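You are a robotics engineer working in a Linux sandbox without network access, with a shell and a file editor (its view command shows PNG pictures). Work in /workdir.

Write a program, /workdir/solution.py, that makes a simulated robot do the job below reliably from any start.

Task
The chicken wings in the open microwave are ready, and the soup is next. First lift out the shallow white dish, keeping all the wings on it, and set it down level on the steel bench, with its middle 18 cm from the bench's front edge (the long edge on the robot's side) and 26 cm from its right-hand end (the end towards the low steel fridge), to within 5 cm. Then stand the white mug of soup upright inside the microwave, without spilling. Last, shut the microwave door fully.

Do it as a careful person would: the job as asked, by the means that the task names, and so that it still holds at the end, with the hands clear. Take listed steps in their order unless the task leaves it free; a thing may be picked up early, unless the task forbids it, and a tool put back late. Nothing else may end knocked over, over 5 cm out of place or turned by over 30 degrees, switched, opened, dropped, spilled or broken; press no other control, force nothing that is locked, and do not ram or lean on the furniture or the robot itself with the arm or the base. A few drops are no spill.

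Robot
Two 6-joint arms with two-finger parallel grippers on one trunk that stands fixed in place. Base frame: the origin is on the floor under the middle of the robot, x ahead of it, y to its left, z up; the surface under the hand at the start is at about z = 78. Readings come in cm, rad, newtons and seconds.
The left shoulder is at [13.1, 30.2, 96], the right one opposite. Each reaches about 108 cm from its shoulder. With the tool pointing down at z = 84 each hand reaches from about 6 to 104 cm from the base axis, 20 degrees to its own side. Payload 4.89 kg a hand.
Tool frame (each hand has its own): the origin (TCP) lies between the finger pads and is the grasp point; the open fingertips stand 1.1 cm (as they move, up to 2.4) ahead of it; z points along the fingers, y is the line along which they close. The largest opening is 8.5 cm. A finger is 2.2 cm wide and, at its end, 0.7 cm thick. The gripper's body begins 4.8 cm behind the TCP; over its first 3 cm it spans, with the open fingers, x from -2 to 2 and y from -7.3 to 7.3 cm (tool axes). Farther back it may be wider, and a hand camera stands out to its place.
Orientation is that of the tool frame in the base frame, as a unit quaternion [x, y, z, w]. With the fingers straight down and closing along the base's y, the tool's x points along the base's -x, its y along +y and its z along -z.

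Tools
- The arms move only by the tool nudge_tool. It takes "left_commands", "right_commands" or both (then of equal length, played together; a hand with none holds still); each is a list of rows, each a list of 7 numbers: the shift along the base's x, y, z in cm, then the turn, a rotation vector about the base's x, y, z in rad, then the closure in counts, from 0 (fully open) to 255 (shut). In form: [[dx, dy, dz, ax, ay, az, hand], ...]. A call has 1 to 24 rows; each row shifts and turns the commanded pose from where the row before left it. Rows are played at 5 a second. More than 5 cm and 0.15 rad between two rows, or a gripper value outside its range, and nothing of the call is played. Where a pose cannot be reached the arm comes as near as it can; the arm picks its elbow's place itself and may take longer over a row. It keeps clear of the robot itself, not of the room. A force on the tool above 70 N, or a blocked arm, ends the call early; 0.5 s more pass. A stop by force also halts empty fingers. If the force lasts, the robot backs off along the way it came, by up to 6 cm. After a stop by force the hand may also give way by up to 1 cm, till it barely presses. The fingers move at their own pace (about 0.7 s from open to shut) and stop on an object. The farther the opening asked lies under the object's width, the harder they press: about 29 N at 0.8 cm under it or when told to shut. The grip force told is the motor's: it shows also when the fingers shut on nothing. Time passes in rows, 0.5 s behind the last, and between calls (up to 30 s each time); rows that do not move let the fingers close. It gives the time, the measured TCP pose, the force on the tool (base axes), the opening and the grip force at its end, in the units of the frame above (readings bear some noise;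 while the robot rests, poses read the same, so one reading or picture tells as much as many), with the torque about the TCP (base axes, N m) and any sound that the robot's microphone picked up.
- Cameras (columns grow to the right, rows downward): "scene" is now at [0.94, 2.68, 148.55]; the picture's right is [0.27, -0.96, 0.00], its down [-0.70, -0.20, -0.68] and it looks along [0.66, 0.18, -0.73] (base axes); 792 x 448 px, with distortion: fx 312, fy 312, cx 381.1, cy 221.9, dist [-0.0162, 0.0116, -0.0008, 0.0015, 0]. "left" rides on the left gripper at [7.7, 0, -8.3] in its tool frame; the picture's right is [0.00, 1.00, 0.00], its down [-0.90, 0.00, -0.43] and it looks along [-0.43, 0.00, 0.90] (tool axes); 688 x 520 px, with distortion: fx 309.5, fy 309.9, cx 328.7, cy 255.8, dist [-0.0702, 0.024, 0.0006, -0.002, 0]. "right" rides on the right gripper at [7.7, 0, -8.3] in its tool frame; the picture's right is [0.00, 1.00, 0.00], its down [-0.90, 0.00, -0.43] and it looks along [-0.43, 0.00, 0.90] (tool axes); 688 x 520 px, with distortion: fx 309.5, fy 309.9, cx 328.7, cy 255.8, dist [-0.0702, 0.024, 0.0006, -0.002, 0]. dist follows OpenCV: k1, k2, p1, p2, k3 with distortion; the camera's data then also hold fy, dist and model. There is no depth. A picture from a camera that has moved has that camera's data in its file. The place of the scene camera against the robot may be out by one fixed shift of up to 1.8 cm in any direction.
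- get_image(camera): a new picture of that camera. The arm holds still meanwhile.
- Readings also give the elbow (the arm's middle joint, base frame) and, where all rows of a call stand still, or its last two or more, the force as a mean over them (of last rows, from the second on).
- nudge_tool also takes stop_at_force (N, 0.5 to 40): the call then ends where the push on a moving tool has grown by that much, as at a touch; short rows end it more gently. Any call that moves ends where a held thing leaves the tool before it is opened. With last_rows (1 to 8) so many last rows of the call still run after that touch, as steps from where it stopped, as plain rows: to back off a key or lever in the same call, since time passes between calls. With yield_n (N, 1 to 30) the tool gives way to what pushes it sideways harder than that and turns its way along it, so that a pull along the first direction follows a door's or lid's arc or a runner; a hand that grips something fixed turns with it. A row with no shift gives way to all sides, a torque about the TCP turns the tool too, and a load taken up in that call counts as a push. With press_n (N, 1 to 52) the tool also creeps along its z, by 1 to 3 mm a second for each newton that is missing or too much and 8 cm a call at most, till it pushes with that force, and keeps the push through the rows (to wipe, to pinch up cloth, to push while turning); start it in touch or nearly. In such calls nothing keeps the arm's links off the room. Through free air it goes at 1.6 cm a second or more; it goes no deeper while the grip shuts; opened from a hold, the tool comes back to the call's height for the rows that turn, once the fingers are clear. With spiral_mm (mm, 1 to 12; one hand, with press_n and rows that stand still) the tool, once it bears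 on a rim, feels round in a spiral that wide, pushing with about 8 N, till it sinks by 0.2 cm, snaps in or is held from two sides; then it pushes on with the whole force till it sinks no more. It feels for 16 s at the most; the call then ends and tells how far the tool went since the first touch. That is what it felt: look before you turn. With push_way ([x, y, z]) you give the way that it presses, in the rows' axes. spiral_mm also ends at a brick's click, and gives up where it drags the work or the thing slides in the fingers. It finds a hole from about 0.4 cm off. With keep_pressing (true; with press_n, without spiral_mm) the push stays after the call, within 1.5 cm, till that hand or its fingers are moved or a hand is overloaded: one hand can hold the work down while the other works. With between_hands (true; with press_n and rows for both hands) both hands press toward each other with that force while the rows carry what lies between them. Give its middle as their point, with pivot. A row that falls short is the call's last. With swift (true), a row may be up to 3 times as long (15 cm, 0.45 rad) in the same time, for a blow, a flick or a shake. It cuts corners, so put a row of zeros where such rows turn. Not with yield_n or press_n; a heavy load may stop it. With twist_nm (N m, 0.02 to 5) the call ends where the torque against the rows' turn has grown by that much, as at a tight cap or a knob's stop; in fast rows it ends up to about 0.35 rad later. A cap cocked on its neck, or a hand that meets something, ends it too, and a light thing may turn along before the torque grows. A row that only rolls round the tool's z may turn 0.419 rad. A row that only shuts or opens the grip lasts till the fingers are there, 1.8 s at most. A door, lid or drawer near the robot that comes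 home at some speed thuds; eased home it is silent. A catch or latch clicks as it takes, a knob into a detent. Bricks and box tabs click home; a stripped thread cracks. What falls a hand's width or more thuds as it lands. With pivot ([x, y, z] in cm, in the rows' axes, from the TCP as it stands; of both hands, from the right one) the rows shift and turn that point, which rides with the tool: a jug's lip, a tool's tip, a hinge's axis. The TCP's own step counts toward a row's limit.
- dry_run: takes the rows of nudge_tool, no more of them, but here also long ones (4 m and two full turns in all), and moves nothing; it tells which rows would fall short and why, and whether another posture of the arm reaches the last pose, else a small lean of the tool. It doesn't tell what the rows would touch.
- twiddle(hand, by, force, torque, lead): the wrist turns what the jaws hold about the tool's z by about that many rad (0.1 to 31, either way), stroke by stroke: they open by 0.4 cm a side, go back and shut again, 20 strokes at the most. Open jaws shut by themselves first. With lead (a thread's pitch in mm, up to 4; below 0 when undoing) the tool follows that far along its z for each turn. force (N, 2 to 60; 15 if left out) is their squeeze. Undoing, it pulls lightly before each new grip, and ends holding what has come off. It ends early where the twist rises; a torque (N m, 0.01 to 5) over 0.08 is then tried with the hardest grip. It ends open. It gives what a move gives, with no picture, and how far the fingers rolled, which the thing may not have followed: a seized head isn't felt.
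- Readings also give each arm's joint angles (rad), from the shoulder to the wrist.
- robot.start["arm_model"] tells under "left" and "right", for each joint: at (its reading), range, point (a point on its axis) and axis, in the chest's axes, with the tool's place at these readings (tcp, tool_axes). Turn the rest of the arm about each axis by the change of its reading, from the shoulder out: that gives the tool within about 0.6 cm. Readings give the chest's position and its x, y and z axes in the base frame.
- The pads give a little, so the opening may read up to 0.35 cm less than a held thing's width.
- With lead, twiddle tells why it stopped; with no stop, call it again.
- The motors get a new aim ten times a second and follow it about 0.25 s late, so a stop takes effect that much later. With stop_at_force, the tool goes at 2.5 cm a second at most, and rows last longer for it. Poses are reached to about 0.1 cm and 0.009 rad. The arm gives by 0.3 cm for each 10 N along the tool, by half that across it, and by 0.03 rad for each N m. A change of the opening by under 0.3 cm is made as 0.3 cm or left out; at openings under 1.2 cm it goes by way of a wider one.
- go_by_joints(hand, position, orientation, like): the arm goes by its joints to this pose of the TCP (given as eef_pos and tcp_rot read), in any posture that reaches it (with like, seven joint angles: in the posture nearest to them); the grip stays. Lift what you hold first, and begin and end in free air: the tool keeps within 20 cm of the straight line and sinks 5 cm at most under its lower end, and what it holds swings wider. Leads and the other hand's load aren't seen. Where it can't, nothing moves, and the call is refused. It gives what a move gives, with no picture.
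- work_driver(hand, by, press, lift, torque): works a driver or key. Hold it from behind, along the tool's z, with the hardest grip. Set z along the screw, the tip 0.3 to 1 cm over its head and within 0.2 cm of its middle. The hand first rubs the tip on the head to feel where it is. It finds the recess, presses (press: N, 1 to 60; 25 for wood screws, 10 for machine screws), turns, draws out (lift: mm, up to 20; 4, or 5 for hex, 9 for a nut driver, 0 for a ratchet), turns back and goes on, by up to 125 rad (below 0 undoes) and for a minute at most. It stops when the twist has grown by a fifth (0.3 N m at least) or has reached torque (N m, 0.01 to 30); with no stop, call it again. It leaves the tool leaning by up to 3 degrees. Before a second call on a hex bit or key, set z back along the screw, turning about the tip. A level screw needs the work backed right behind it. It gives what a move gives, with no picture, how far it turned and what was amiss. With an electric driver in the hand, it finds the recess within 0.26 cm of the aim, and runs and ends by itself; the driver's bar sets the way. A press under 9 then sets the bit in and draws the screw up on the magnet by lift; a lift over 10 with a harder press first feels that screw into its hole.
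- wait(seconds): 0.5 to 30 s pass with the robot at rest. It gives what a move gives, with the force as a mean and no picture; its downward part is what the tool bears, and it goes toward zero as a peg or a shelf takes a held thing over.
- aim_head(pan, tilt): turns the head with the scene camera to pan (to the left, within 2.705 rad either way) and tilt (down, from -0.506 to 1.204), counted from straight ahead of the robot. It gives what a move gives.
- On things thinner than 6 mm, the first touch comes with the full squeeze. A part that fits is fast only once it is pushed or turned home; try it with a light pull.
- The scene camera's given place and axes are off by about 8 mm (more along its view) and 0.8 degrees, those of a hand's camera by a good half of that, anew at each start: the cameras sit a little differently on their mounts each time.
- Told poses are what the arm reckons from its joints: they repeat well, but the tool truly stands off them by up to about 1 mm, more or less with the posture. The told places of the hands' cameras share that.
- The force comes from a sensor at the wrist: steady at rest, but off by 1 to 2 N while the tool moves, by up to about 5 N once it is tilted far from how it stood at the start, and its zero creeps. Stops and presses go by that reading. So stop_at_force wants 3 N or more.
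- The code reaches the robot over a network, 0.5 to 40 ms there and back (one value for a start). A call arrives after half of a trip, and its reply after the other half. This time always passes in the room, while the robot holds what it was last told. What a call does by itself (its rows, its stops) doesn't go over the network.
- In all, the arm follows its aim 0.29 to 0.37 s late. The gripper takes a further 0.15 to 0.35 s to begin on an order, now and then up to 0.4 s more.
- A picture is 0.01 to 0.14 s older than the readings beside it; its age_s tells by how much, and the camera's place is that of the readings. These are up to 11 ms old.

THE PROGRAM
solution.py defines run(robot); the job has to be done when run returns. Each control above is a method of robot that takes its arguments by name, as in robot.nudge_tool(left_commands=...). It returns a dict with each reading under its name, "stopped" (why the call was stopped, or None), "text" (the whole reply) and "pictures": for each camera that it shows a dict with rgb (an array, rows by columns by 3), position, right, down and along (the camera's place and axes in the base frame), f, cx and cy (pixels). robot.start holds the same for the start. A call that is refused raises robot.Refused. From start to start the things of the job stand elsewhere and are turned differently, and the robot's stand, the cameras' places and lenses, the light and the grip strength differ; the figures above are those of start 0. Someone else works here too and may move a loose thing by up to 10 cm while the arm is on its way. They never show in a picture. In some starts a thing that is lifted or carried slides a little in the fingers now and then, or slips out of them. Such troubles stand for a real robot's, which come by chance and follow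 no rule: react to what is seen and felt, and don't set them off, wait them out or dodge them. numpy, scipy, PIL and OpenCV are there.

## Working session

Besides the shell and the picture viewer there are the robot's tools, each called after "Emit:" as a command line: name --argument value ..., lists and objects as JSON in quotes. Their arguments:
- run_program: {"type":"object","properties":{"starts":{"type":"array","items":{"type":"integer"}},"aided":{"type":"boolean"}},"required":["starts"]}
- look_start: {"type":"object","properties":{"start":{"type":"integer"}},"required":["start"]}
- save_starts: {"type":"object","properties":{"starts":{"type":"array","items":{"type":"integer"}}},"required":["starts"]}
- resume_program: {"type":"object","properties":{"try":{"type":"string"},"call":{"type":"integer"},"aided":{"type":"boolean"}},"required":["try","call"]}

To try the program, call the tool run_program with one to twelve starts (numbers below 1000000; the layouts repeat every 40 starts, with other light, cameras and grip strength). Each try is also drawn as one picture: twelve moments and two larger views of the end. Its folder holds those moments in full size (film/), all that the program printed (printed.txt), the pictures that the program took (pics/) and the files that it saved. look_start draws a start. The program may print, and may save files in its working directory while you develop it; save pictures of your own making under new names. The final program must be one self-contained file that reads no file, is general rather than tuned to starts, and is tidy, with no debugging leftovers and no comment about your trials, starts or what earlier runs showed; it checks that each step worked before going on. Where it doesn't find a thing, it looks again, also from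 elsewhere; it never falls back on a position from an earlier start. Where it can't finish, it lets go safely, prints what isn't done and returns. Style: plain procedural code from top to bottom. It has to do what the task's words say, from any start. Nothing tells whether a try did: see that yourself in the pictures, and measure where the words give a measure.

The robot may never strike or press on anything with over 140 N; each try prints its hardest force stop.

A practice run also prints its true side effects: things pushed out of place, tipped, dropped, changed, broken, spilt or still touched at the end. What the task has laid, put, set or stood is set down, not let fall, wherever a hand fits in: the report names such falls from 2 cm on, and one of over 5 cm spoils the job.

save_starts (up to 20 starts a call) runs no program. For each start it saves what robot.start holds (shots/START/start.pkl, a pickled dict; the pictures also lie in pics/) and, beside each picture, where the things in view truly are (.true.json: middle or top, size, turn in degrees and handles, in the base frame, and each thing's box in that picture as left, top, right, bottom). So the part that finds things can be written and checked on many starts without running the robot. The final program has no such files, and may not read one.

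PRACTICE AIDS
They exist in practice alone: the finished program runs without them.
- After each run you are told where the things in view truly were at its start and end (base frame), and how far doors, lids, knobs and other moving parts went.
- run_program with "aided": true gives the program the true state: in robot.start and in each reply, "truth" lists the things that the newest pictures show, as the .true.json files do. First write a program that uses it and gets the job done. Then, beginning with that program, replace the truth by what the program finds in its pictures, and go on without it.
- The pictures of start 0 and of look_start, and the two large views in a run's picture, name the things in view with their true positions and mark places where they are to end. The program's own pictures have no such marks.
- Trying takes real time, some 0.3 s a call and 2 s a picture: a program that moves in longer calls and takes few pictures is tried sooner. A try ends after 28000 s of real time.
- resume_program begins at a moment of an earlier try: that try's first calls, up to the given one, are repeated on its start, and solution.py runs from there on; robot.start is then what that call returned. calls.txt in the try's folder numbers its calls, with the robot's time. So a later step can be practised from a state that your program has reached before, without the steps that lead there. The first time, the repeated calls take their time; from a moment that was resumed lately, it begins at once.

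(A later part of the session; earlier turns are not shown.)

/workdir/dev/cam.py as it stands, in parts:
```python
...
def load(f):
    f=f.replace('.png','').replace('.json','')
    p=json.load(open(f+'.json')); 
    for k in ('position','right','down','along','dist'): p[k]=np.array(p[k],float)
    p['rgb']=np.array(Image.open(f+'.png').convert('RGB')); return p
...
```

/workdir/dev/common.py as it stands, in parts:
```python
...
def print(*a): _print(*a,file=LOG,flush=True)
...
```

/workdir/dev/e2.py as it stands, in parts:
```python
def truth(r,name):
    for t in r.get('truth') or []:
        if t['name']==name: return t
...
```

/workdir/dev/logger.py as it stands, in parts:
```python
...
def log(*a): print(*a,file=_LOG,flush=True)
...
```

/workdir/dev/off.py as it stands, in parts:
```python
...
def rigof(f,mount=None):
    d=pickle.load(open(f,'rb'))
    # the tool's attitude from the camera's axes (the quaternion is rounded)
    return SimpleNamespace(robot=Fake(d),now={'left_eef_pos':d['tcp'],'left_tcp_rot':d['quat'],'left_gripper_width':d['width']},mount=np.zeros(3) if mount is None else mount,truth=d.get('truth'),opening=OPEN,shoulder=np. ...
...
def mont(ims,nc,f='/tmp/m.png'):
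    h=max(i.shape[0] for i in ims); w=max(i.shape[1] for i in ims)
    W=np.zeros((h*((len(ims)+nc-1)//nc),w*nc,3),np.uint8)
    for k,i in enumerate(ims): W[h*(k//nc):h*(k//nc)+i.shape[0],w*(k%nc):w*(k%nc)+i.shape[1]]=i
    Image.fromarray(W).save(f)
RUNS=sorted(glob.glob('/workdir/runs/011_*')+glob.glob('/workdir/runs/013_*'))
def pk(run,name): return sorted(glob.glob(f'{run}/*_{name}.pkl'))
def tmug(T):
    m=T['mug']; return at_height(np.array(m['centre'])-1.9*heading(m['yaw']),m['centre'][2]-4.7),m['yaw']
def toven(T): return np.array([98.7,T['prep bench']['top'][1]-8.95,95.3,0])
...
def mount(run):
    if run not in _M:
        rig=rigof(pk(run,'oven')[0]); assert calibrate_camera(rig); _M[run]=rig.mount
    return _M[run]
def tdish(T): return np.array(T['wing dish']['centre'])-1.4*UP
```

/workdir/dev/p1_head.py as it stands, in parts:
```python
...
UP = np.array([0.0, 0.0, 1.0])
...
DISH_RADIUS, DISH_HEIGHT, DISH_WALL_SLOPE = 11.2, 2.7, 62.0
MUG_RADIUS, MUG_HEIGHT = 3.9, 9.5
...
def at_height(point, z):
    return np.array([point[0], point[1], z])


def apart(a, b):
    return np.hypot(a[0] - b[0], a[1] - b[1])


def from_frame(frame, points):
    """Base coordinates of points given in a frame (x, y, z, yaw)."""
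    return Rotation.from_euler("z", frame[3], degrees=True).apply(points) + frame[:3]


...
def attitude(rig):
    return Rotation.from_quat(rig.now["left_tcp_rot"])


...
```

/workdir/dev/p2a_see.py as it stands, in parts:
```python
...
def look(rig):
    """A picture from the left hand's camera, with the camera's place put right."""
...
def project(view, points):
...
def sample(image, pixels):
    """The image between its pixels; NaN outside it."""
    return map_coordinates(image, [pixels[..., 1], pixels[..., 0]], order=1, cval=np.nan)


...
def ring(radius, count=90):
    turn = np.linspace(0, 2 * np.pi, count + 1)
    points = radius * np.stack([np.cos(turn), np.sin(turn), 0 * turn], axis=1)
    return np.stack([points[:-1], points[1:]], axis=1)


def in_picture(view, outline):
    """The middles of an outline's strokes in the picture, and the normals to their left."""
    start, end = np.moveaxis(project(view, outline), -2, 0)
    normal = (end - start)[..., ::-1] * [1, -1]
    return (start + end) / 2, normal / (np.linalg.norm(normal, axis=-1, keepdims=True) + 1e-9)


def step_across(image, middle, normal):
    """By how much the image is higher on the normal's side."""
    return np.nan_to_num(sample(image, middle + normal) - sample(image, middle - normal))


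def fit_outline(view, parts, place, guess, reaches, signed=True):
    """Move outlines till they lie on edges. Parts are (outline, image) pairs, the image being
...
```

View /tmp/m.png

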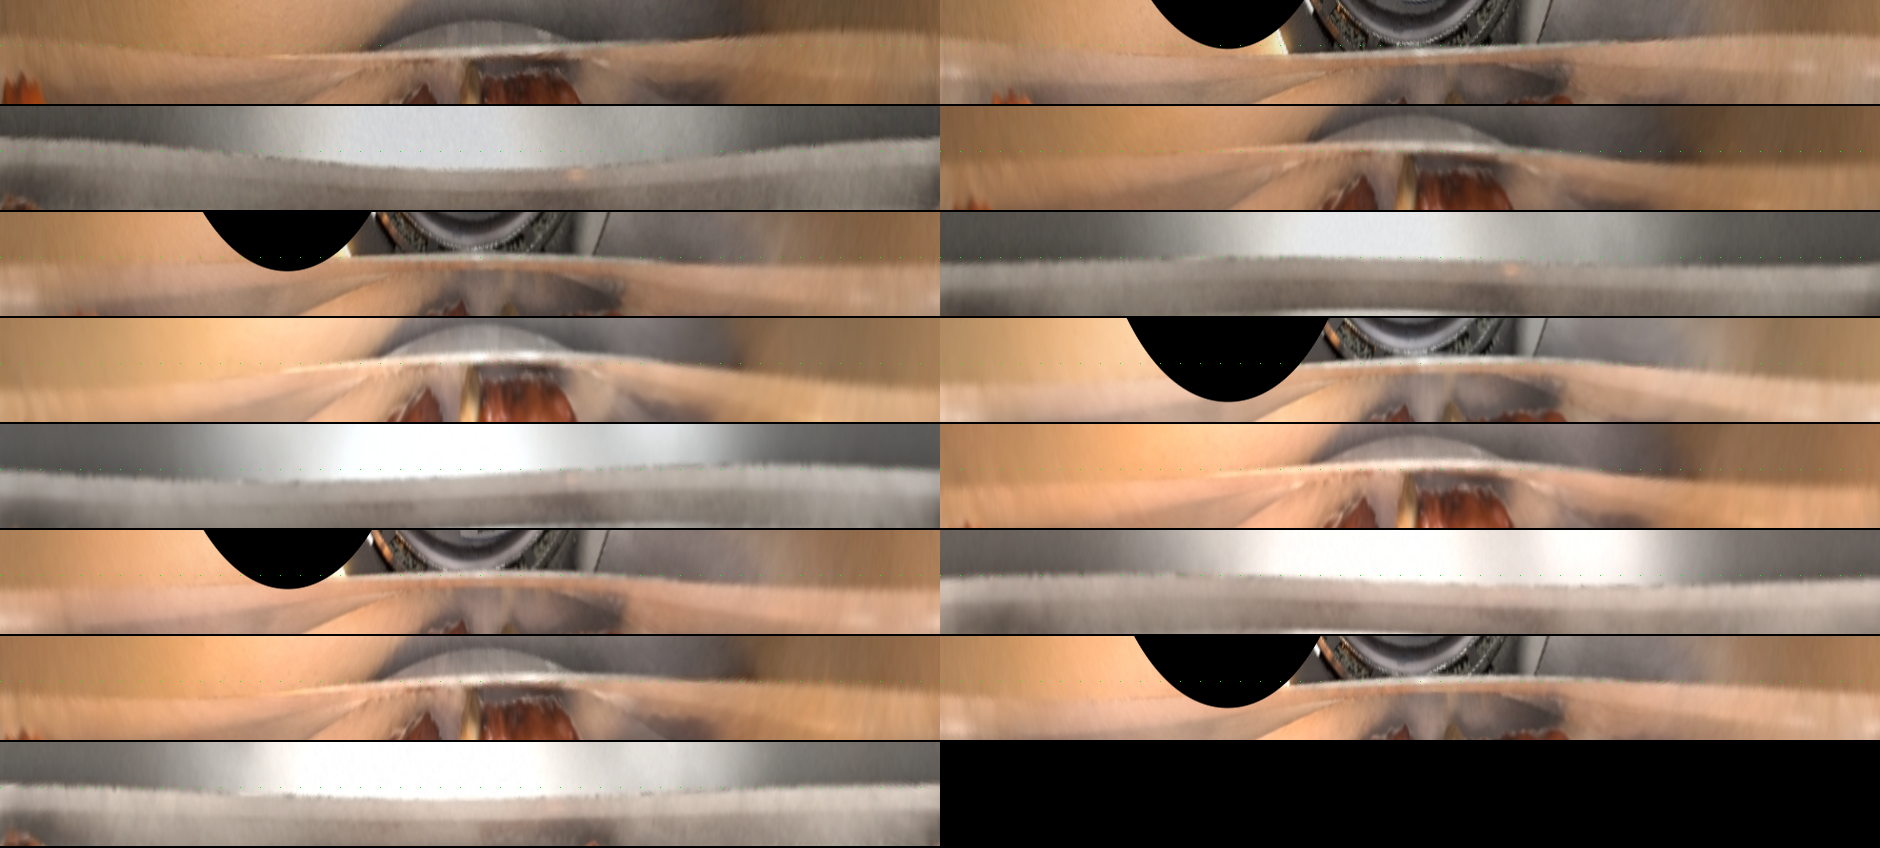

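```bash
cd /workdir; cat > dev/p2d_things.py <<'E'


def level_grid(middle, half, cell):
    """Points that cover a level square."""
    steps = np.arange(-half, half + cell / 2, cell)
    return middle + np.stack(np.meshgrid(steps, steps, [0], indexing="ij"), axis=-1)[:, :, 0]


def food_at(view, points):
    """Where the red-brown of the sauce or the soup shows."""
    return sample(view.red / view.blue * view.red / view.green, project(view, points)) > 4.5


def food_patches(view, near, span, least):
    """The middles of the patches of food of at least so many square cm, nearest first."""
    grid = level_grid(near, span, 0.3)
    food = cv2.morphologyEx(np.uint8(food_at(view, grid)), cv2.MORPH_OPEN, np.ones((3, 3)))
    count, labels = cv2.connectedComponents(cv2.dilate(food, np.ones((9, 9))))
    patches = [grid[(labels == k) & (food > 0)] for k in range(1, count)]
    return sorted((patch.mean(axis=0) for patch in patches if len(patch) * 0.3 ** 2 > least),
                  key=lambda middle: apart(middle, near))


def find_circle(view, image, circle, near, span, signed):
    """The middle of a level circle that lies within span of a point, or None."""
    grid = level_grid(near, span, 0.2).reshape(-1, 3)
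    steps = step_across(image, *in_picture(view, grid[:, None, None] + circle))
    votes = np.tanh((steps if signed else abs(steps)) / 0.04).mean(axis=1)
    middle, share = fit_outline(view, [(circle, image)], np.add, grid[votes.argmax()], (4, 3, 2),
                                signed)
    DBG.update(share=share, vote=votes.max(), off=grid[votes.argmax()]-near)
    return middle if share > 0.5 and abs(middle[2] - near[2]) < 1.5 else None
DBG={}

def find_dish(view, near, span):
    """The middle of the dish's foot, or None."""
    for wings in food_patches(view, near + DISH_HEIGHT * UP, span + DISH_RADIUS, 60):
        rim = find_circle(view, view.blue, ring(DISH_RADIUS), wings, 4, signed=False)
        if rim is not None:
            return rim - DISH_HEIGHT * UP
    return None


def find_mug(view, near, span):
    """The middle of the mug's foot, or None. The inner edge of its rim shows best."""
    for soup in food_patches(view, near + 6.5 * UP, span + MUG_RADIUS, 3):
        rim = find_circle(view, -view.green, ring(MUG_RADIUS - 0.42, 60),
                          at_height(soup, near[2] + MUG_HEIGHT), 3, signed=True)
        if rim is not None:
            return rim - MUG_HEIGHT * UP
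    return None
E
cat > /tmp/t4.py <<'E'
exec(open('/workdir/dev/off.py').read())
import time
for name in ('dish','level','bench','hover','mug24','mug16','side','inside'):
  E=[];t0=time.time()
  for run in RUNS:
    for f in pk(run,name):
        rig=rigof(f,mount(run)); v=look(rig)
        if name in('dish','bench','level'): t=tdish(rig.truth); r=find_dish(v,t+[1,1,0.3],8)
        else: t=tmug(rig.truth)[0]; r=find_mug(v,t+[1,1,0],30 if name=='hover' else 8)
        if r is None: print('  miss',f[-25:],DBG); continue
        e=r-t
        if name.startswith('mug'): e=attitude(rig).inv().apply(e)
        E.append([*e,DBG['share'],DBG['vote'],*abs(DBG['off'][:2])])
  if E: E=np.array(E); print(name,len(E),'t %.2f'%((time.time()-t0)/len(E)),'\n mean',E.mean(0),'\n min ',E.min(0),'\n max ',E.max(0))
E
python3 /tmp/t4.py
```

```text
  miss ns/011_start1/06_dish.pkl {'share': np.float64(0.8222222222222222), 'vote': np.float32(0.7567683), 'off': array([0.2, 0.8, 0. ])}
  miss ns/011_start3/05_dish.pkl {'share': np.float64(0.4888888888888889), 'vote': np.float32(0.60189354), 'off': array([-0.4,  0. ,  0. ])}
  miss ns/011_start3/06_dish.pkl {'share': np.float64(0.4888888888888889), 'vote': np.float32(0.60189354), 'off': array([-0.4,  0. ,  0. ])}
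  miss ns/011_start8/05_dish.pkl {'share': np.float64(0.4111111111111111), 'vote': np.float32(0.6230075), 'off': array([-0.4,  1.2,  0. ])}
  miss ns/011_start8/06_dish.pkl {'share': np.float64(0.4111111111111111), 'vote': np.float32(0.6230075), 'off': array([-0.4,  1.2,  0. ])}
  miss s/013_start12/06_dish.pkl {'share': np.float64(0.7222222222222222), 'vote': np.float32(0.6489495), 'off': array([0., 1., 0.])}
  miss s/013_start13/09_dish.pkl {'share': np.float64(0.7333333333333333), 'vote': np.float32(0.74504244), 'off': array([-0.2,  0.8,  0. ])}
  miss s/013_start14/05_dish.pkl {'share': np.float64(0.4777777777777778), 'vote': np.float32(0.6624447), 'off': array([-0.2,  0. ,  0. ])}
  miss s/013_start14/06_dish.pkl {'share': np.float64(0.4777777777777778), 'vote': np.float32(0.6624447), 'off': array([-0.2,  0. ,  0. ])}
  miss s/013_start18/08_dish.pkl {'share': np.float64(0.45555555555555555), 'vote': np.float32(0.6425236), 'off': array([-0.4,  1. ,  0. ])}
  miss s/013_start18/09_dish.pkl {'share': np.float64(0.45555555555555555), 'vote': np.float32(0.6425236), 'off': array([-0.4,  1. ,  0. ])}
  miss s/013_start19/06_dish.pkl {'share': np.float64(0.7111111111111111), 'vote': np.float32(0.67948073), 'off': array([0.2, 1. , 0. ])}
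  miss s/013_start21/06_dish.pkl {'share': np.float64(0.9333333333333333), 'vote': np.float32(0.6050668), 'off': array([0.4, 1. , 0. ])}
  miss s/013_start31/06_dish.pkl {'share': np.float64(0.5666666666666667), 'vote': np.float32(0.6726056), 'off': array([-0.4,  1. ,  0. ])}
  miss s/013_start32/06_dish.pkl {'share': np.float64(0.6222222222222222), 'vote': np.float32(0.654432), 'off': array([-0.2,  1. ,  0. ])}
  miss ns/013_start6/05_dish.pkl {'share': np.float64(0.4888888888888889), 'vote': np.float32(0.6121875), 'off': array([-0.4,  1.2,  0. ])}
  miss ns/013_start6/06_dish.pkl {'share': np.float64(0.4888888888888889), 'vote': np.float32(0.6121875), 'off': array([-0.4,  1.2,  0. ])}
  miss ns/013_start9/06_dish.pkl {'share': np.float64(0.7888888888888889), 'vote': np.float32(0.65671664), 'off': array([-0.2,  0.8,  0. ])}
dish 8 t 0.20 
 mean [-0.12 -0.08 -0.13  0.74  0.68  0.23  0.93] 
 min  [-0.61 -0.33 -0.38  0.57  0.61  0.    0.8 ] 
 max  [0.47 0.23 0.01 0.93 0.76 0.4  1.  ]
  miss s/011_start1/07_level.pkl {'share': np.float64(0.7888888888888889), 'vote': np.float32(0.65671664), 'off': array([-0.2,  0.8,  0. ])}
  miss s/011_start3/07_level.pkl {'share': np.float64(0.7888888888888889), 'vote': np.float32(0.65671664), 'off': array([-0.2,  0.8,  0. ])}
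  miss s/011_start8/07_level.pkl {'share': np.float64(0.7888888888888889), 'vote': np.float32(0.65671664), 'off': array([-0.2,  0.8,  0. ])}
  miss /013_start12/07_level.pkl {'share': np.float64(0.7888888888888889), 'vote': np.float32(0.65671664), 'off': array([-0.2,  0.8,  0. ])}
  miss /013_start13/10_level.pkl {'share': np.float64(0.7888888888888889), 'vote': np.float32(0.65671664), 'off': array([-0.2,  0.8,  0. ])}
  miss /013_start14/07_level.pkl {'share': np.float64(0.7888888888888889), 'vote': np.float32(0.65671664), 'off': array([-0.2,  0.8,  0. ])}
  miss /013_start18/10_level.pkl {'share': np.float64(0.7888888888888889), 'vote': np.float32(0.65671664), 'off': array([-0.2,  0.8,  0. ])}
  miss /013_start19/07_level.pkl {'share': np.float64(0.7888888888888889), 'vote': np.float32(0.65671664), 'off': array([-0.2,  0.8,  0. ])}
  miss /013_start21/07_level.pkl {'share': np.float64(0.7888888888888889), 'vote': np.float32(0.65671664), 'off': array([-0.2,  0.8,  0. ])}
  miss /013_start31/07_level.pkl {'share': np.float64(0.7888888888888889), 'vote': np.float32(0.65671664), 'off': array([-0.2,  0.8,  0. ])}
  miss /013_start32/07_level.pkl {'share': np.float64(0.7888888888888889), 'vote': np.float32(0.65671664), 'off': array([-0.2,  0.8,  0. ])}
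  miss s/013_start6/07_level.pkl {'share': np.float64(0.7888888888888889), 'vote': np.float32(0.65671664), 'off': array([-0.2,  0.8,  0. ])}
  miss s/013_start9/07_level.pkl {'share': np.float64(0.7888888888888889), 'vote': np.float32(0.65671664), 'off': array([-0.2,  0.8,  0. ])}
  miss s/011_start1/08_bench.pkl {'share': np.float64(0.7888888888888889), 'vote': np.float32(0.65671664), 'off': array([-0.2,  0.8,  0. ])}
  miss s/011_start3/08_bench.pkl {'share': np.float64(0.7888888888888889), 'vote': np.float32(0.65671664), 'off': array([-0.2,  0.8,  0. ])}
  miss s/011_start8/08_bench.pkl {'share': np.float64(0.7888888888888889), 'vote': np.float32(0.65671664), 'off': array([-0.2,  0.8,  0. ])}
  miss /013_start12/08_bench.pkl {'share': np.float64(0.7888888888888889), 'vote': np.float32(0.65671664), 'off': array([-0.2,  0.8,  0. ])}
  miss /013_start13/11_bench.pkl {'share': np.float64(0.7888888888888889), 'vote': np.float32(0.65671664), 'off': array([-0.2,  0.8,  0. ])}
  miss /013_start14/08_bench.pkl {'share': np.float64(0.7888888888888889), 'vote': np.float32(0.65671664), 'off': array([-0.2,  0.8,  0. ])}
  miss /013_start18/11_bench.pkl {'share': np.float64(0.7888888888888889), 'vote': np.float32(0.65671664), 'off': array([-0.2,  0.8,  0. ])}
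  miss /013_start19/08_bench.pkl {'share': np.float64(0.7888888888888889), 'vote': np.float32(0.65671664), 'off': array([-0.2,  0.8,  0. ])}
  miss /013_start21/08_bench.pkl {'share': np.float64(0.7888888888888889), 'vote': np.float32(0.65671664), 'off': array([-0.2,  0.8,  0. ])}
  miss /013_start31/08_bench.pkl {'share': np.float64(0.7888888888888889), 'vote': np.float32(0.65671664), 'off': array([-0.2,  0.8,  0. ])}
  miss /013_start32/08_bench.pkl {'share': np.float64(0.7888888888888889), 'vote': np.float32(0.65671664), 'off': array([-0.2,  0.8,  0. ])}
  miss s/013_start6/08_bench.pkl {'share': np.float64(0.7888888888888889), 'vote': np.float32(0.65671664), 'off': array([-0.2,  0.8,  0. ])}
  miss s/013_start9/08_bench.pkl {'share': np.float64(0.7888888888888889), 'vote': np.float32(0.65671664), 'off': array([-0.2,  0.8,  0. ])}
hover 13 t 0.04 
 mean [-0.04 -0.65  1.09  0.95  0.96  0.32  0.55] 
 min  [-0.75 -1.38  0.36  0.78  0.76  0.    0.  ] 
 max  [ 0.42 -0.06  1.44  1.    1.    1.2   2.  ]
mug24 15 t 0.04 
 mean [ 0.02 -0.04 -0.69  0.98  0.93  0.07  0.16] 
 min  [-0.3  -0.16 -0.89  0.9   0.73  0.    0.  ] 
 max  [ 0.15  0.15 -0.53  1.    0.99  0.4   0.6 ]
mug16 15 t 0.04 
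 mean [ 0.05 -0.04 -0.4   1.    0.87  0.08  0.11] 
 min  [-0.05 -0.12 -0.56  0.95  0.72  0.    0.  ] 
 max  [ 0.16  0.04 -0.28  1.    0.97  0.4   1.2 ]
side 13 t 0.04 
 mean [-0.33 -0.13  0.28  0.97  0.89  1.22  0.38] 
 min  [-0.42 -0.41  0.17  0.92  0.63  1.    0.2 ] 
 max  [-0.24  0.08  0.46  1.    0.97  1.4   0.6 ]
  miss /011_start1/16_inside.pkl {'share': np.float64(0.9833333333333333), 'vote': np.float32(0.89842564), 'off': array([-1.2, -0.4,  0. ])}
  miss /011_start3/13_inside.pkl {'share': np.float64(0.9833333333333333), 'vote': np.float32(0.89842564), 'off': array([-1.2, -0.4,  0. ])}
  miss /011_start8/13_inside.pkl {'share': np.float64(0.9833333333333333), 'vote': np.float32(0.89842564), 'off': array([-1.2, -0.4,  0. ])}
  miss 013_start12/13_inside.pkl {'share': np.float64(0.9833333333333333), 'vote': np.float32(0.89842564), 'off': array([-1.2, -0.4,  0. ])}
  miss 013_start13/13_inside.pkl {'share': np.float64(0.9833333333333333), 'vote': np.float32(0.89842564), 'off': array([-1.2, -0.4,  0. ])}
  miss 013_start14/15_inside.pkl {'share': np.float64(0.9833333333333333), 'vote': np.float32(0.89842564), 'off': array([-1.2, -0.4,  0. ])}
  miss 013_start18/13_inside.pkl {'share': np.float64(0.9833333333333333), 'vote': np.float32(0.89842564), 'off': array([-1.2, -0.4,  0. ])}
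  miss 013_start19/13_inside.pkl {'share': np.float64(0.9833333333333333), 'vote': np.float32(0.89842564), 'off': array([-1.2, -0.4,  0. ])}
  miss 013_start21/13_inside.pkl {'share': np.float64(0.9833333333333333), 'vote': np.float32(0.89842564), 'off': array([-1.2, -0.4,  0. ])}
  miss 013_start31/13_inside.pkl {'share': np.float64(0.9833333333333333), 'vote': np.float32(0.89842564), 'off': array([-1.2, -0.4,  0. ])}
  miss 013_start32/13_inside.pkl {'share': np.float64(0.9833333333333333), 'vote': np.float32(0.89842564), 'off': array([-1.2, -0.4,  0. ])}
  miss /013_start6/13_inside.pkl {'share': np.float64(0.9833333333333333), 'vote': np.float32(0.89842564), 'off': array([-1.2, -0.4,  0. ])}
  miss /013_start9/13_inside.pkl {'share': np.float64(0.9833333333333333), 'vote': np.float32(0.89842564), 'off': array([-1.2, -0.4,  0. ])}
```

```bash
cd /workdir; cat > /tmp/t5.py <<'E'
exec(open('/workdir/dev/off.py').read())
ims=[]
import matplotlib
for run in (RUNS[0],RUNS[3],RUNS[9],RUNS[11]):
    o=pickle.load(open(pk(run,'oven')[0],'rb'))['rgb'].astype(float)+8; cast=np.median(o/o.mean(2)[...,None],axis=(0,1))
    for name in ('dish','level','bench','hover','inside'):
        rig=rigof(pk(run,name)[0],mount(run)); v=look(rig)
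        c=cv2.GaussianBlur(np.float32(v.rgb),(0,0),.8)+8; own=np.median(c/c.mean(2)[...,None],axis=(0,1)); c=c/cast
        a=np.log(c[...,0]/c[...,1]); 
        im=(matplotlib.colormaps['nipy_spectral'](np.clip(a/1.2,0,1))[...,:3]*255).astype(np.uint8)
        ims.append(cv2.resize(im[::-1,::-1],(380,287)))
        if name in('dish','bench','hover'): print(run[-7:],name,cast,own)
bar=(matplotlib.colormaps['nipy_spectral'](np.tile(np.linspace(0,1,380),(30,1)))[...,:3]*255).astype(np.uint8); bar[:10,::32]=255
mont(ims+[bar],5)
E
python3 /tmp/t5.py
```

```text
Traceback (most recent call last):
  File "/tmp/t5.py", line 3, in <module>
    import matplotlib
ModuleNotFoundError: No module named 'matplotlib'
```

View /tmp/m.png

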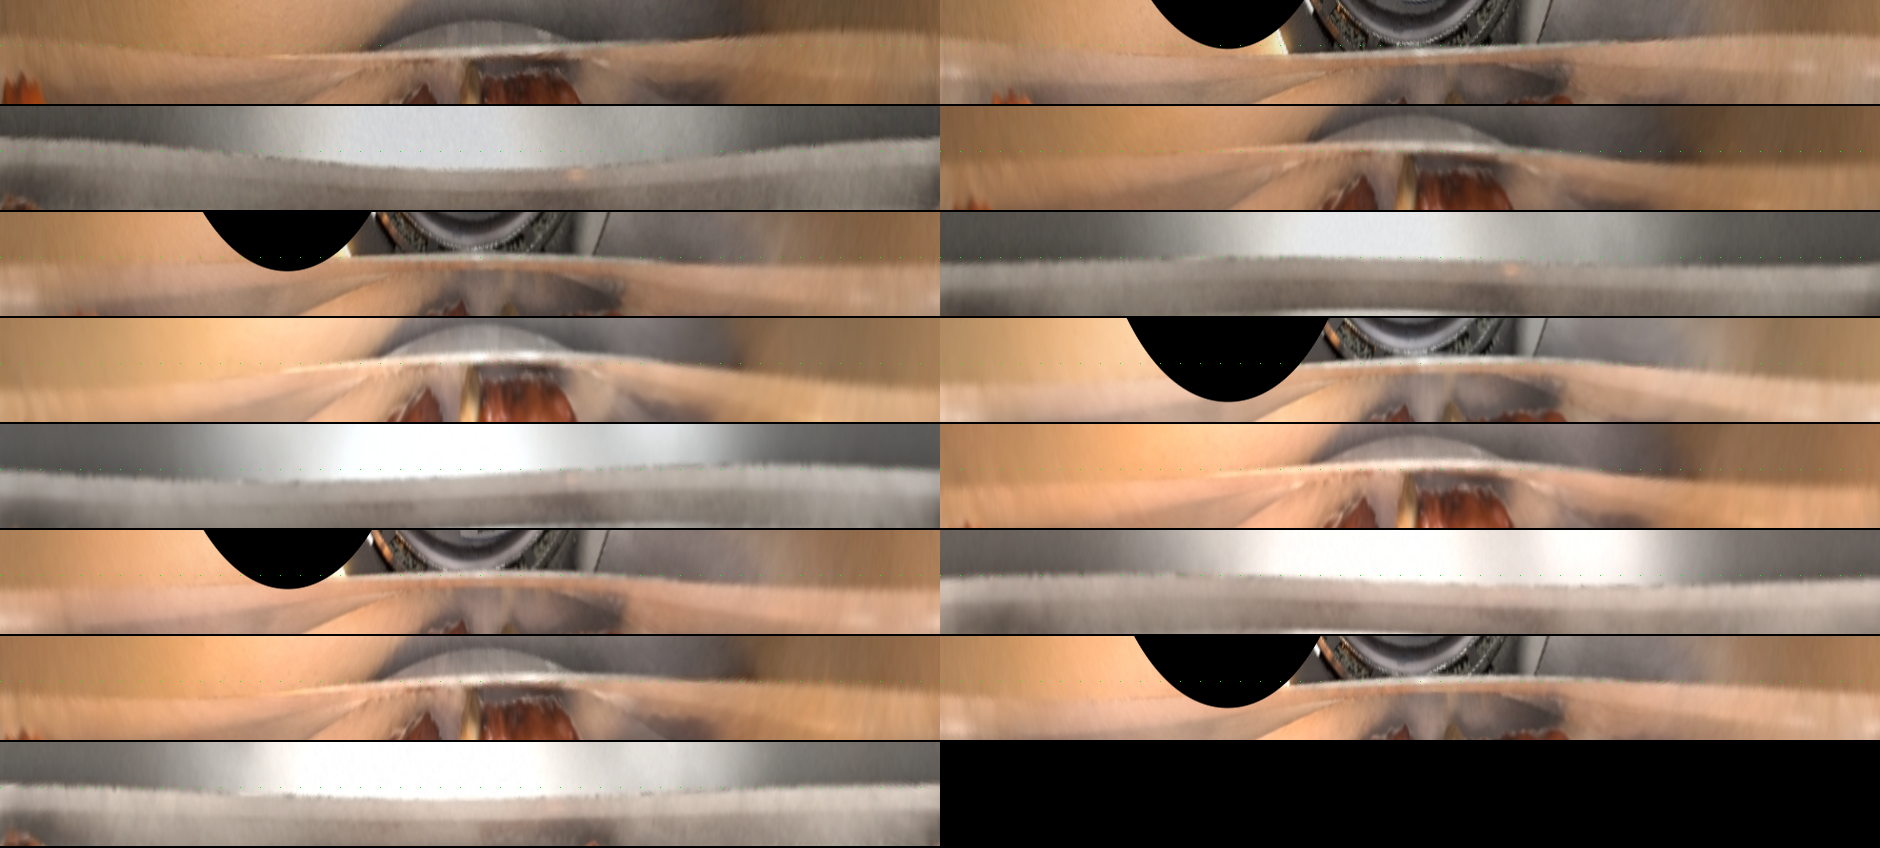

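```bash
cd /workdir; cat > /tmp/t5.py <<'E'
exec(open('/workdir/dev/off.py').read())
ims=[]
PAL=np.array([(0,0,0),(50,50,50),(90,90,90),(0,0,200),(0,160,200),(0,180,0),(220,220,0),(255,140,0),(255,0,0),(255,0,255),(255,255,255)],np.uint8)
for run in (RUNS[0],RUNS[3],RUNS[9],RUNS[11]):
    o=pickle.load(open(pk(run,'oven')[0],'rb'))['rgb'].astype(float)+8; cast=np.median(o/o.mean(2)[...,None],axis=(0,1))
    for name in ('dish','level','bench','hover','inside'):
        rig=rigof(pk(run,name)[0],mount(run)); v=look(rig)
        c=cv2.GaussianBlur(np.float32(v.rgb),(0,0),.8)+8; own=np.median(c/c.mean(2)[...,None],axis=(0,1)); c=c/cast
        a=np.log(c[...,0]/c[...,1]); 
        im=PAL[np.clip(a*10,0,10).astype(int)]
        ims.append(cv2.resize(im[::-1,::-1],(380,287)))
        if name in('dish','bench','hover'): print(run[-7:],name,cast,own)
mont(ims,5)
E
python3 /tmp/t5.py
```

```text
_start1 dish [1.04 1.   0.96] [1.09 0.99 0.92]
_start1 bench [1.04 1.   0.96] [1.04 1.   0.96]
_start1 hover [1.04 1.   0.96] [1.04 1.   0.96]
start12 dish [1.04 1.   0.96] [1.08 0.99 0.92]
start12 bench [1.04 1.   0.96] [1.04 1.   0.96]
start12 hover [1.04 1.   0.96] [1.04 1.   0.96]
start31 dish [1.05 0.99 0.96] [1.1  0.98 0.91]
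start31 bench [1.05 0.99 0.96] [1.06 0.99 0.95]
start31 hover [1.05 0.99 0.96] [1.05 0.99 0.95]
_start6 dish [1.04 0.98 0.98] [1.09 0.98 0.93]
_start6 bench [1.04 0.98 0.98] [1.04 0.99 0.97]
_start6 hover [1.04 0.98 0.98] [1.04 0.99 0.97]
```

View /tmp/m.png

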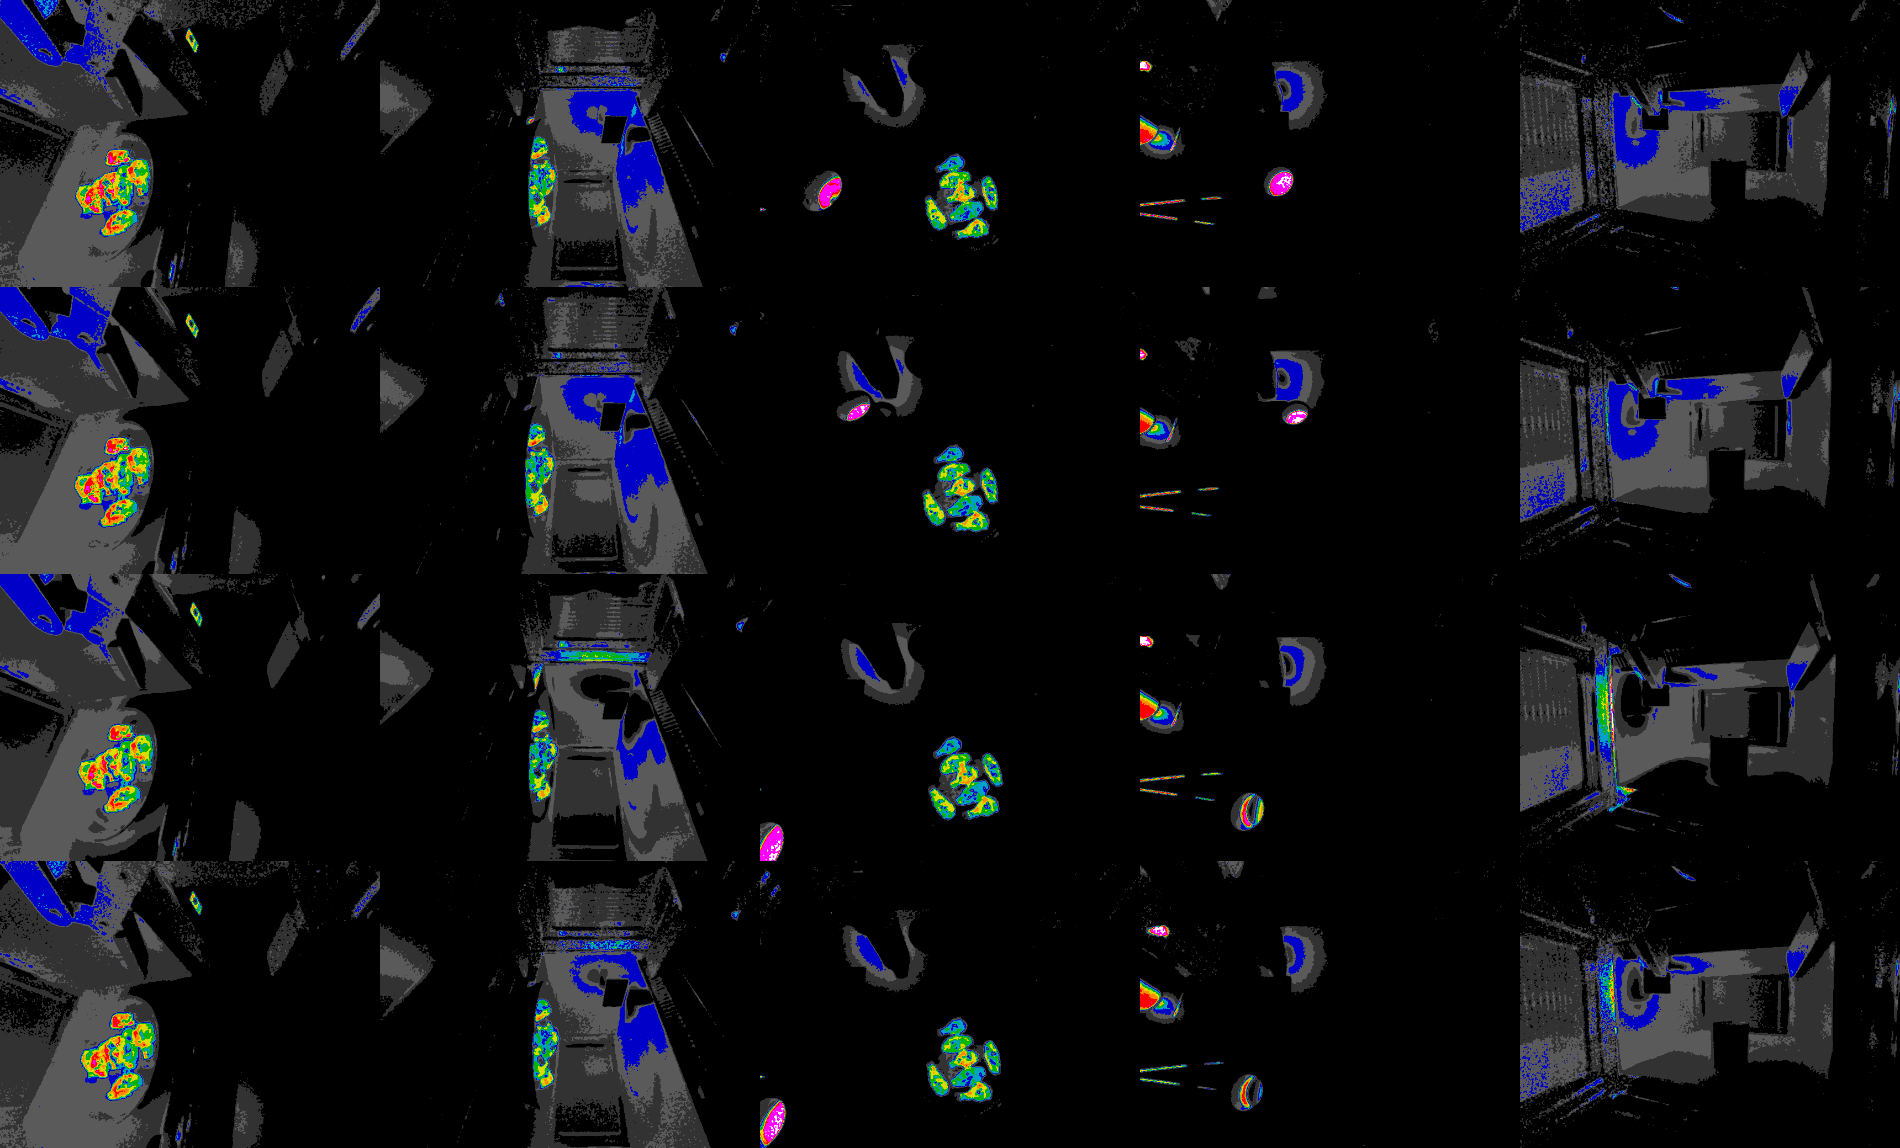

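```bash
cd /workdir; sed -i 's|view.red / view.blue \* view.red / view.green, project(view, points)) > 4.5|view.red / view.green, project(view, points)) > 1.5|; s/MUG_RADIUS - 0.42/MUG_RADIUS - 0.34/' dev/p2d_things.py
cat > /tmp/t4.py <<'E'
exec(open('/workdir/dev/off.py').read())
import time
V={}
for name in ('dish','level','bench'):
  V[name]=[]
  for run in RUNS:
    for f in pk(run,name)[-2:]:
        rig=rigof(f,mount(run)); V[name].append((f,look(rig),tdish(rig.truth)))
for name in V:
 for ch in ('blue','light'):
  for signed in (True,False):
   for R in (11.1,):
    E=[];miss=0
    for f,v,t in V[name]:
        top=t+2.7*UP
        w=food_patches(v,top+[1,1,.3],19,60) if name!='level' else [top+[1,1,0]]
        r=find_circle(v,getattr(v,ch),ring(R),w[0],4,signed) if w else None
        if r is None: miss+=1; continue
        E.append([*(r-top),DBG['share'],DBG['vote'],*abs(DBG['off'][:2])])
    E=np.array(E); print(name,ch,signed,R,'miss',miss,*(['mean',E.mean(0)[:5],'sd',E.std(0)[:3],'max',abs(E).max(0)[[0,1,2,5,6]],'minshare %.2f'%E[:,3].min()] if len(E) else []))
E
python3 /tmp/t4.py
```

```text
dish blue True 11.1 miss 0 mean [-0.3  -0.14 -0.1   0.82  0.56] sd [0.12 0.13 0.16] max [0.66 0.34 0.35 1.2  1.2 ] minshare 0.54
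dish blue False 11.1 miss 6 mean [-0.38 -0.12  0.01  0.71  0.7 ] sd [0.35 0.23 0.12] max [1.17 0.58 0.26 1.   1.2 ] minshare 0.52
dish light True 11.1 miss 0 mean [-0.3  -0.12 -0.1   0.8   0.57] sd [0.11 0.13 0.15] max [0.61 0.33 0.34 1.2  1.2 ] minshare 0.56
dish light False 11.1 miss 6 mean [-0.42 -0.07  0.    0.72  0.69] sd [0.34 0.17 0.14] max [1.62 0.34 0.27 1.   1.2 ] minshare 0.51
level blue True 11.1 miss 0 mean [-0.8  -0.32  0.04  0.69  0.71] sd [0.18 0.19 0.13] max [1.15 0.68 0.27 2.   1.6 ] minshare 0.54
level blue False 11.1 miss 0 mean [ 0.06  0.18 -0.06  0.79  0.92] sd [0.14 0.15 0.13] max [0.38 0.42 0.24 1.6  1.2 ] minshare 0.71
level light True 11.1 miss 0 mean [-0.46 -0.09  0.02  0.66  0.71] sd [1.47 0.79 0.16] max [4.6  2.56 0.34 2.8  1.6 ] minshare 0.51
level light False 11.1 miss 0 mean [-0.03  0.17 -0.05  0.76  0.9 ] sd [0.17 0.14 0.12] max [0.36 0.35 0.24 1.8  1.2 ] minshare 0.66
bench blue True 11.1 miss 3 mean [ 0.24 -0.11 -0.26  0.54  0.32] sd [0.19 0.14 0.11] max [0.6  0.31 0.42 0.4  0.8 ] minshare 0.51
bench blue False 11.1 miss 0 mean [ 0.11 -0.09 -0.07  0.93  0.9 ] sd [0.16 0.17 0.05] max [0.5  0.32 0.14 0.6  0.8 ] minshare 0.90
bench light True 11.1 miss 0 mean [ 0.23 -0.07 -0.3   0.55  0.36] sd [0.17 0.17 0.12] max [0.59 0.31 0.47 0.4  0.8 ] minshare 0.51
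bench light False 11.1 miss 0 mean [ 0.12 -0.08 -0.08  0.93  0.89] sd [0.16 0.17 0.06] max [0.51 0.31 0.15 0.6  0.8 ] minshare 0.90
```

```bash
cd /workdir; cat >> dev/p2d_things.py <<'E'


def find_gap(view, dish, wished):
    """The azimuth, near the wished one, along which a finger comes over the rim and meets the
    least of the wings."""
    azimuths = wished + np.arange(-30.0, 31.0)
    under_finger = level_grid(np.array([-8.0, 0, 2.3]), 2.4, 0.2).reshape(-1, 3)
    weight = np.exp(-(under_finger[:, 1] / 1.6) ** 2)
    met = [np.average(food_at(view, from_frame([*dish, azimuth], under_finger)), weights=weight)
           for azimuth in azimuths]
    DBG['met']=np.array(met)
    return azimuths[np.argmin(met + 0.001 * abs(azimuths - wished))]
E
cat > /tmp/t4.py <<'E'
exec(open('/workdir/dev/off.py').read())
V=[]
for run in RUNS:
    for f in pk(run,'dish')[-2:]:
        rig=rigof(f,mount(run)); V.append((f,look(rig),tdish(rig.truth),rig.truth['wing dish']['yaw']+90))
for R in (11.0,11.1,11.2,11.3):
  for k in (0,1):
    E=[]
    for f,v,t,y in V[k::2]:
        top=t+2.7*UP
        w=food_patches(v,top+[1,1,.3],19,60)
        r=find_circle(v,v.light,ring(R),w[0],4,True)
        E.append([*(r-top),DBG['share']])
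    E=np.array(E); print(R,k,E.mean(0),E.std(0),E[:,3].min())
for f,v,t,y in V[:8]:
    g=find_gap(v,t,15); print(f[-20:],round(y),g,'rel',round(g-y),DBG['met'][::4])
print([round(find_gap(v,t,15)-y) for f,v,t,y in V])
E
python3 /tmp/t4.py
```

```text
11.0 0 [-0.59 -0.15  0.06  0.88] [0.06 0.13 0.16 0.04] 0.8222222222222222
11.0 1 [-0.43 -0.13  0.07  0.73] [0.12 0.11 0.14 0.06] 0.5666666666666667
11.1 0 [-0.34 -0.14 -0.11  0.89] [0.07 0.13 0.16 0.04] 0.8444444444444444
11.1 1 [-0.26 -0.11 -0.08  0.71] [0.13 0.13 0.14 0.07] 0.5555555555555556
11.2 0 [-0.08 -0.14 -0.28  0.88] [0.07 0.13 0.16 0.03] 0.8333333333333334Traceback (most recent call last):
  File "/tmp/t4.py", line 13, in <module>
    E.append([*(r-top),DBG['share']])
                ~^~~~
TypeError: unsupported operand type(s) for -: 'NoneType' and 'float'
```

```bash
cd /workdir; sed -i 's/share > 0.5 and/share > 0.45 and/' dev/p2d_things.py; sed -i 's/for R in (11.0,11.1,11.2,11.3)/for R in (11.2,)/' /tmp/t4.py; python3 /tmp/t4.py
cat > /tmp/t6.py <<'E'
exec(open('/workdir/dev/off.py').read())
ims=[]
for run in (RUNS[7],RUNS[11]):
  for x,(y0,y1) in ((-2.7,(-21,-39)),(0,(27,-27))):
    rig=rigof(pk(run,'oven')[0],mount(run)); v=look(rig); o=toven(rig.truth)
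    c=0.08 if x==0 else 0.06
    y=np.arange(y0,y1,-c); z=np.arange(30,-8,-c) if x==0 else np.arange(26,-3,-c)
    P=np.stack(np.broadcast_arrays(x,y[None],z[:,None]),-1)+o[:3]
    u=np.float32(project(v,P)); im=cv2.remap(v.rgb,u[...,0],u[...,1],cv2.INTER_CUBIC)
    for k in range(-40,40,5):
        j=int((y0-k)/c); i=int((z[0]-k)/c)
        if 0<=j<im.shape[1]: im[::6,j]=(0,255,0); cv2.putText(im,str(k),(j,12),0,.4,(255,255,0))
        if 0<=i<im.shape[0]: im[i,::6]=(0,255,0); cv2.putText(im,str(k),(0,i),0,.4,(255,255,0))
    ims.append(im)
mont([np.hstack([ims[0][:475],ims[1][:475]]),np.hstack([ims[2][:475],ims[3][:475]])],2)
E
python3 /tmp/t6.py
```

```text
11.2 0 [-0.08 -0.14 -0.28  0.88] [0.07 0.13 0.16 0.03] 0.8333333333333334Traceback (most recent call last):
  File "/tmp/t4.py", line 13, in <module>
    E.append([*(r-top),DBG['share']])
                ~^~~~
TypeError: unsupported operand type(s) for -: 'NoneType' and 'float'
```

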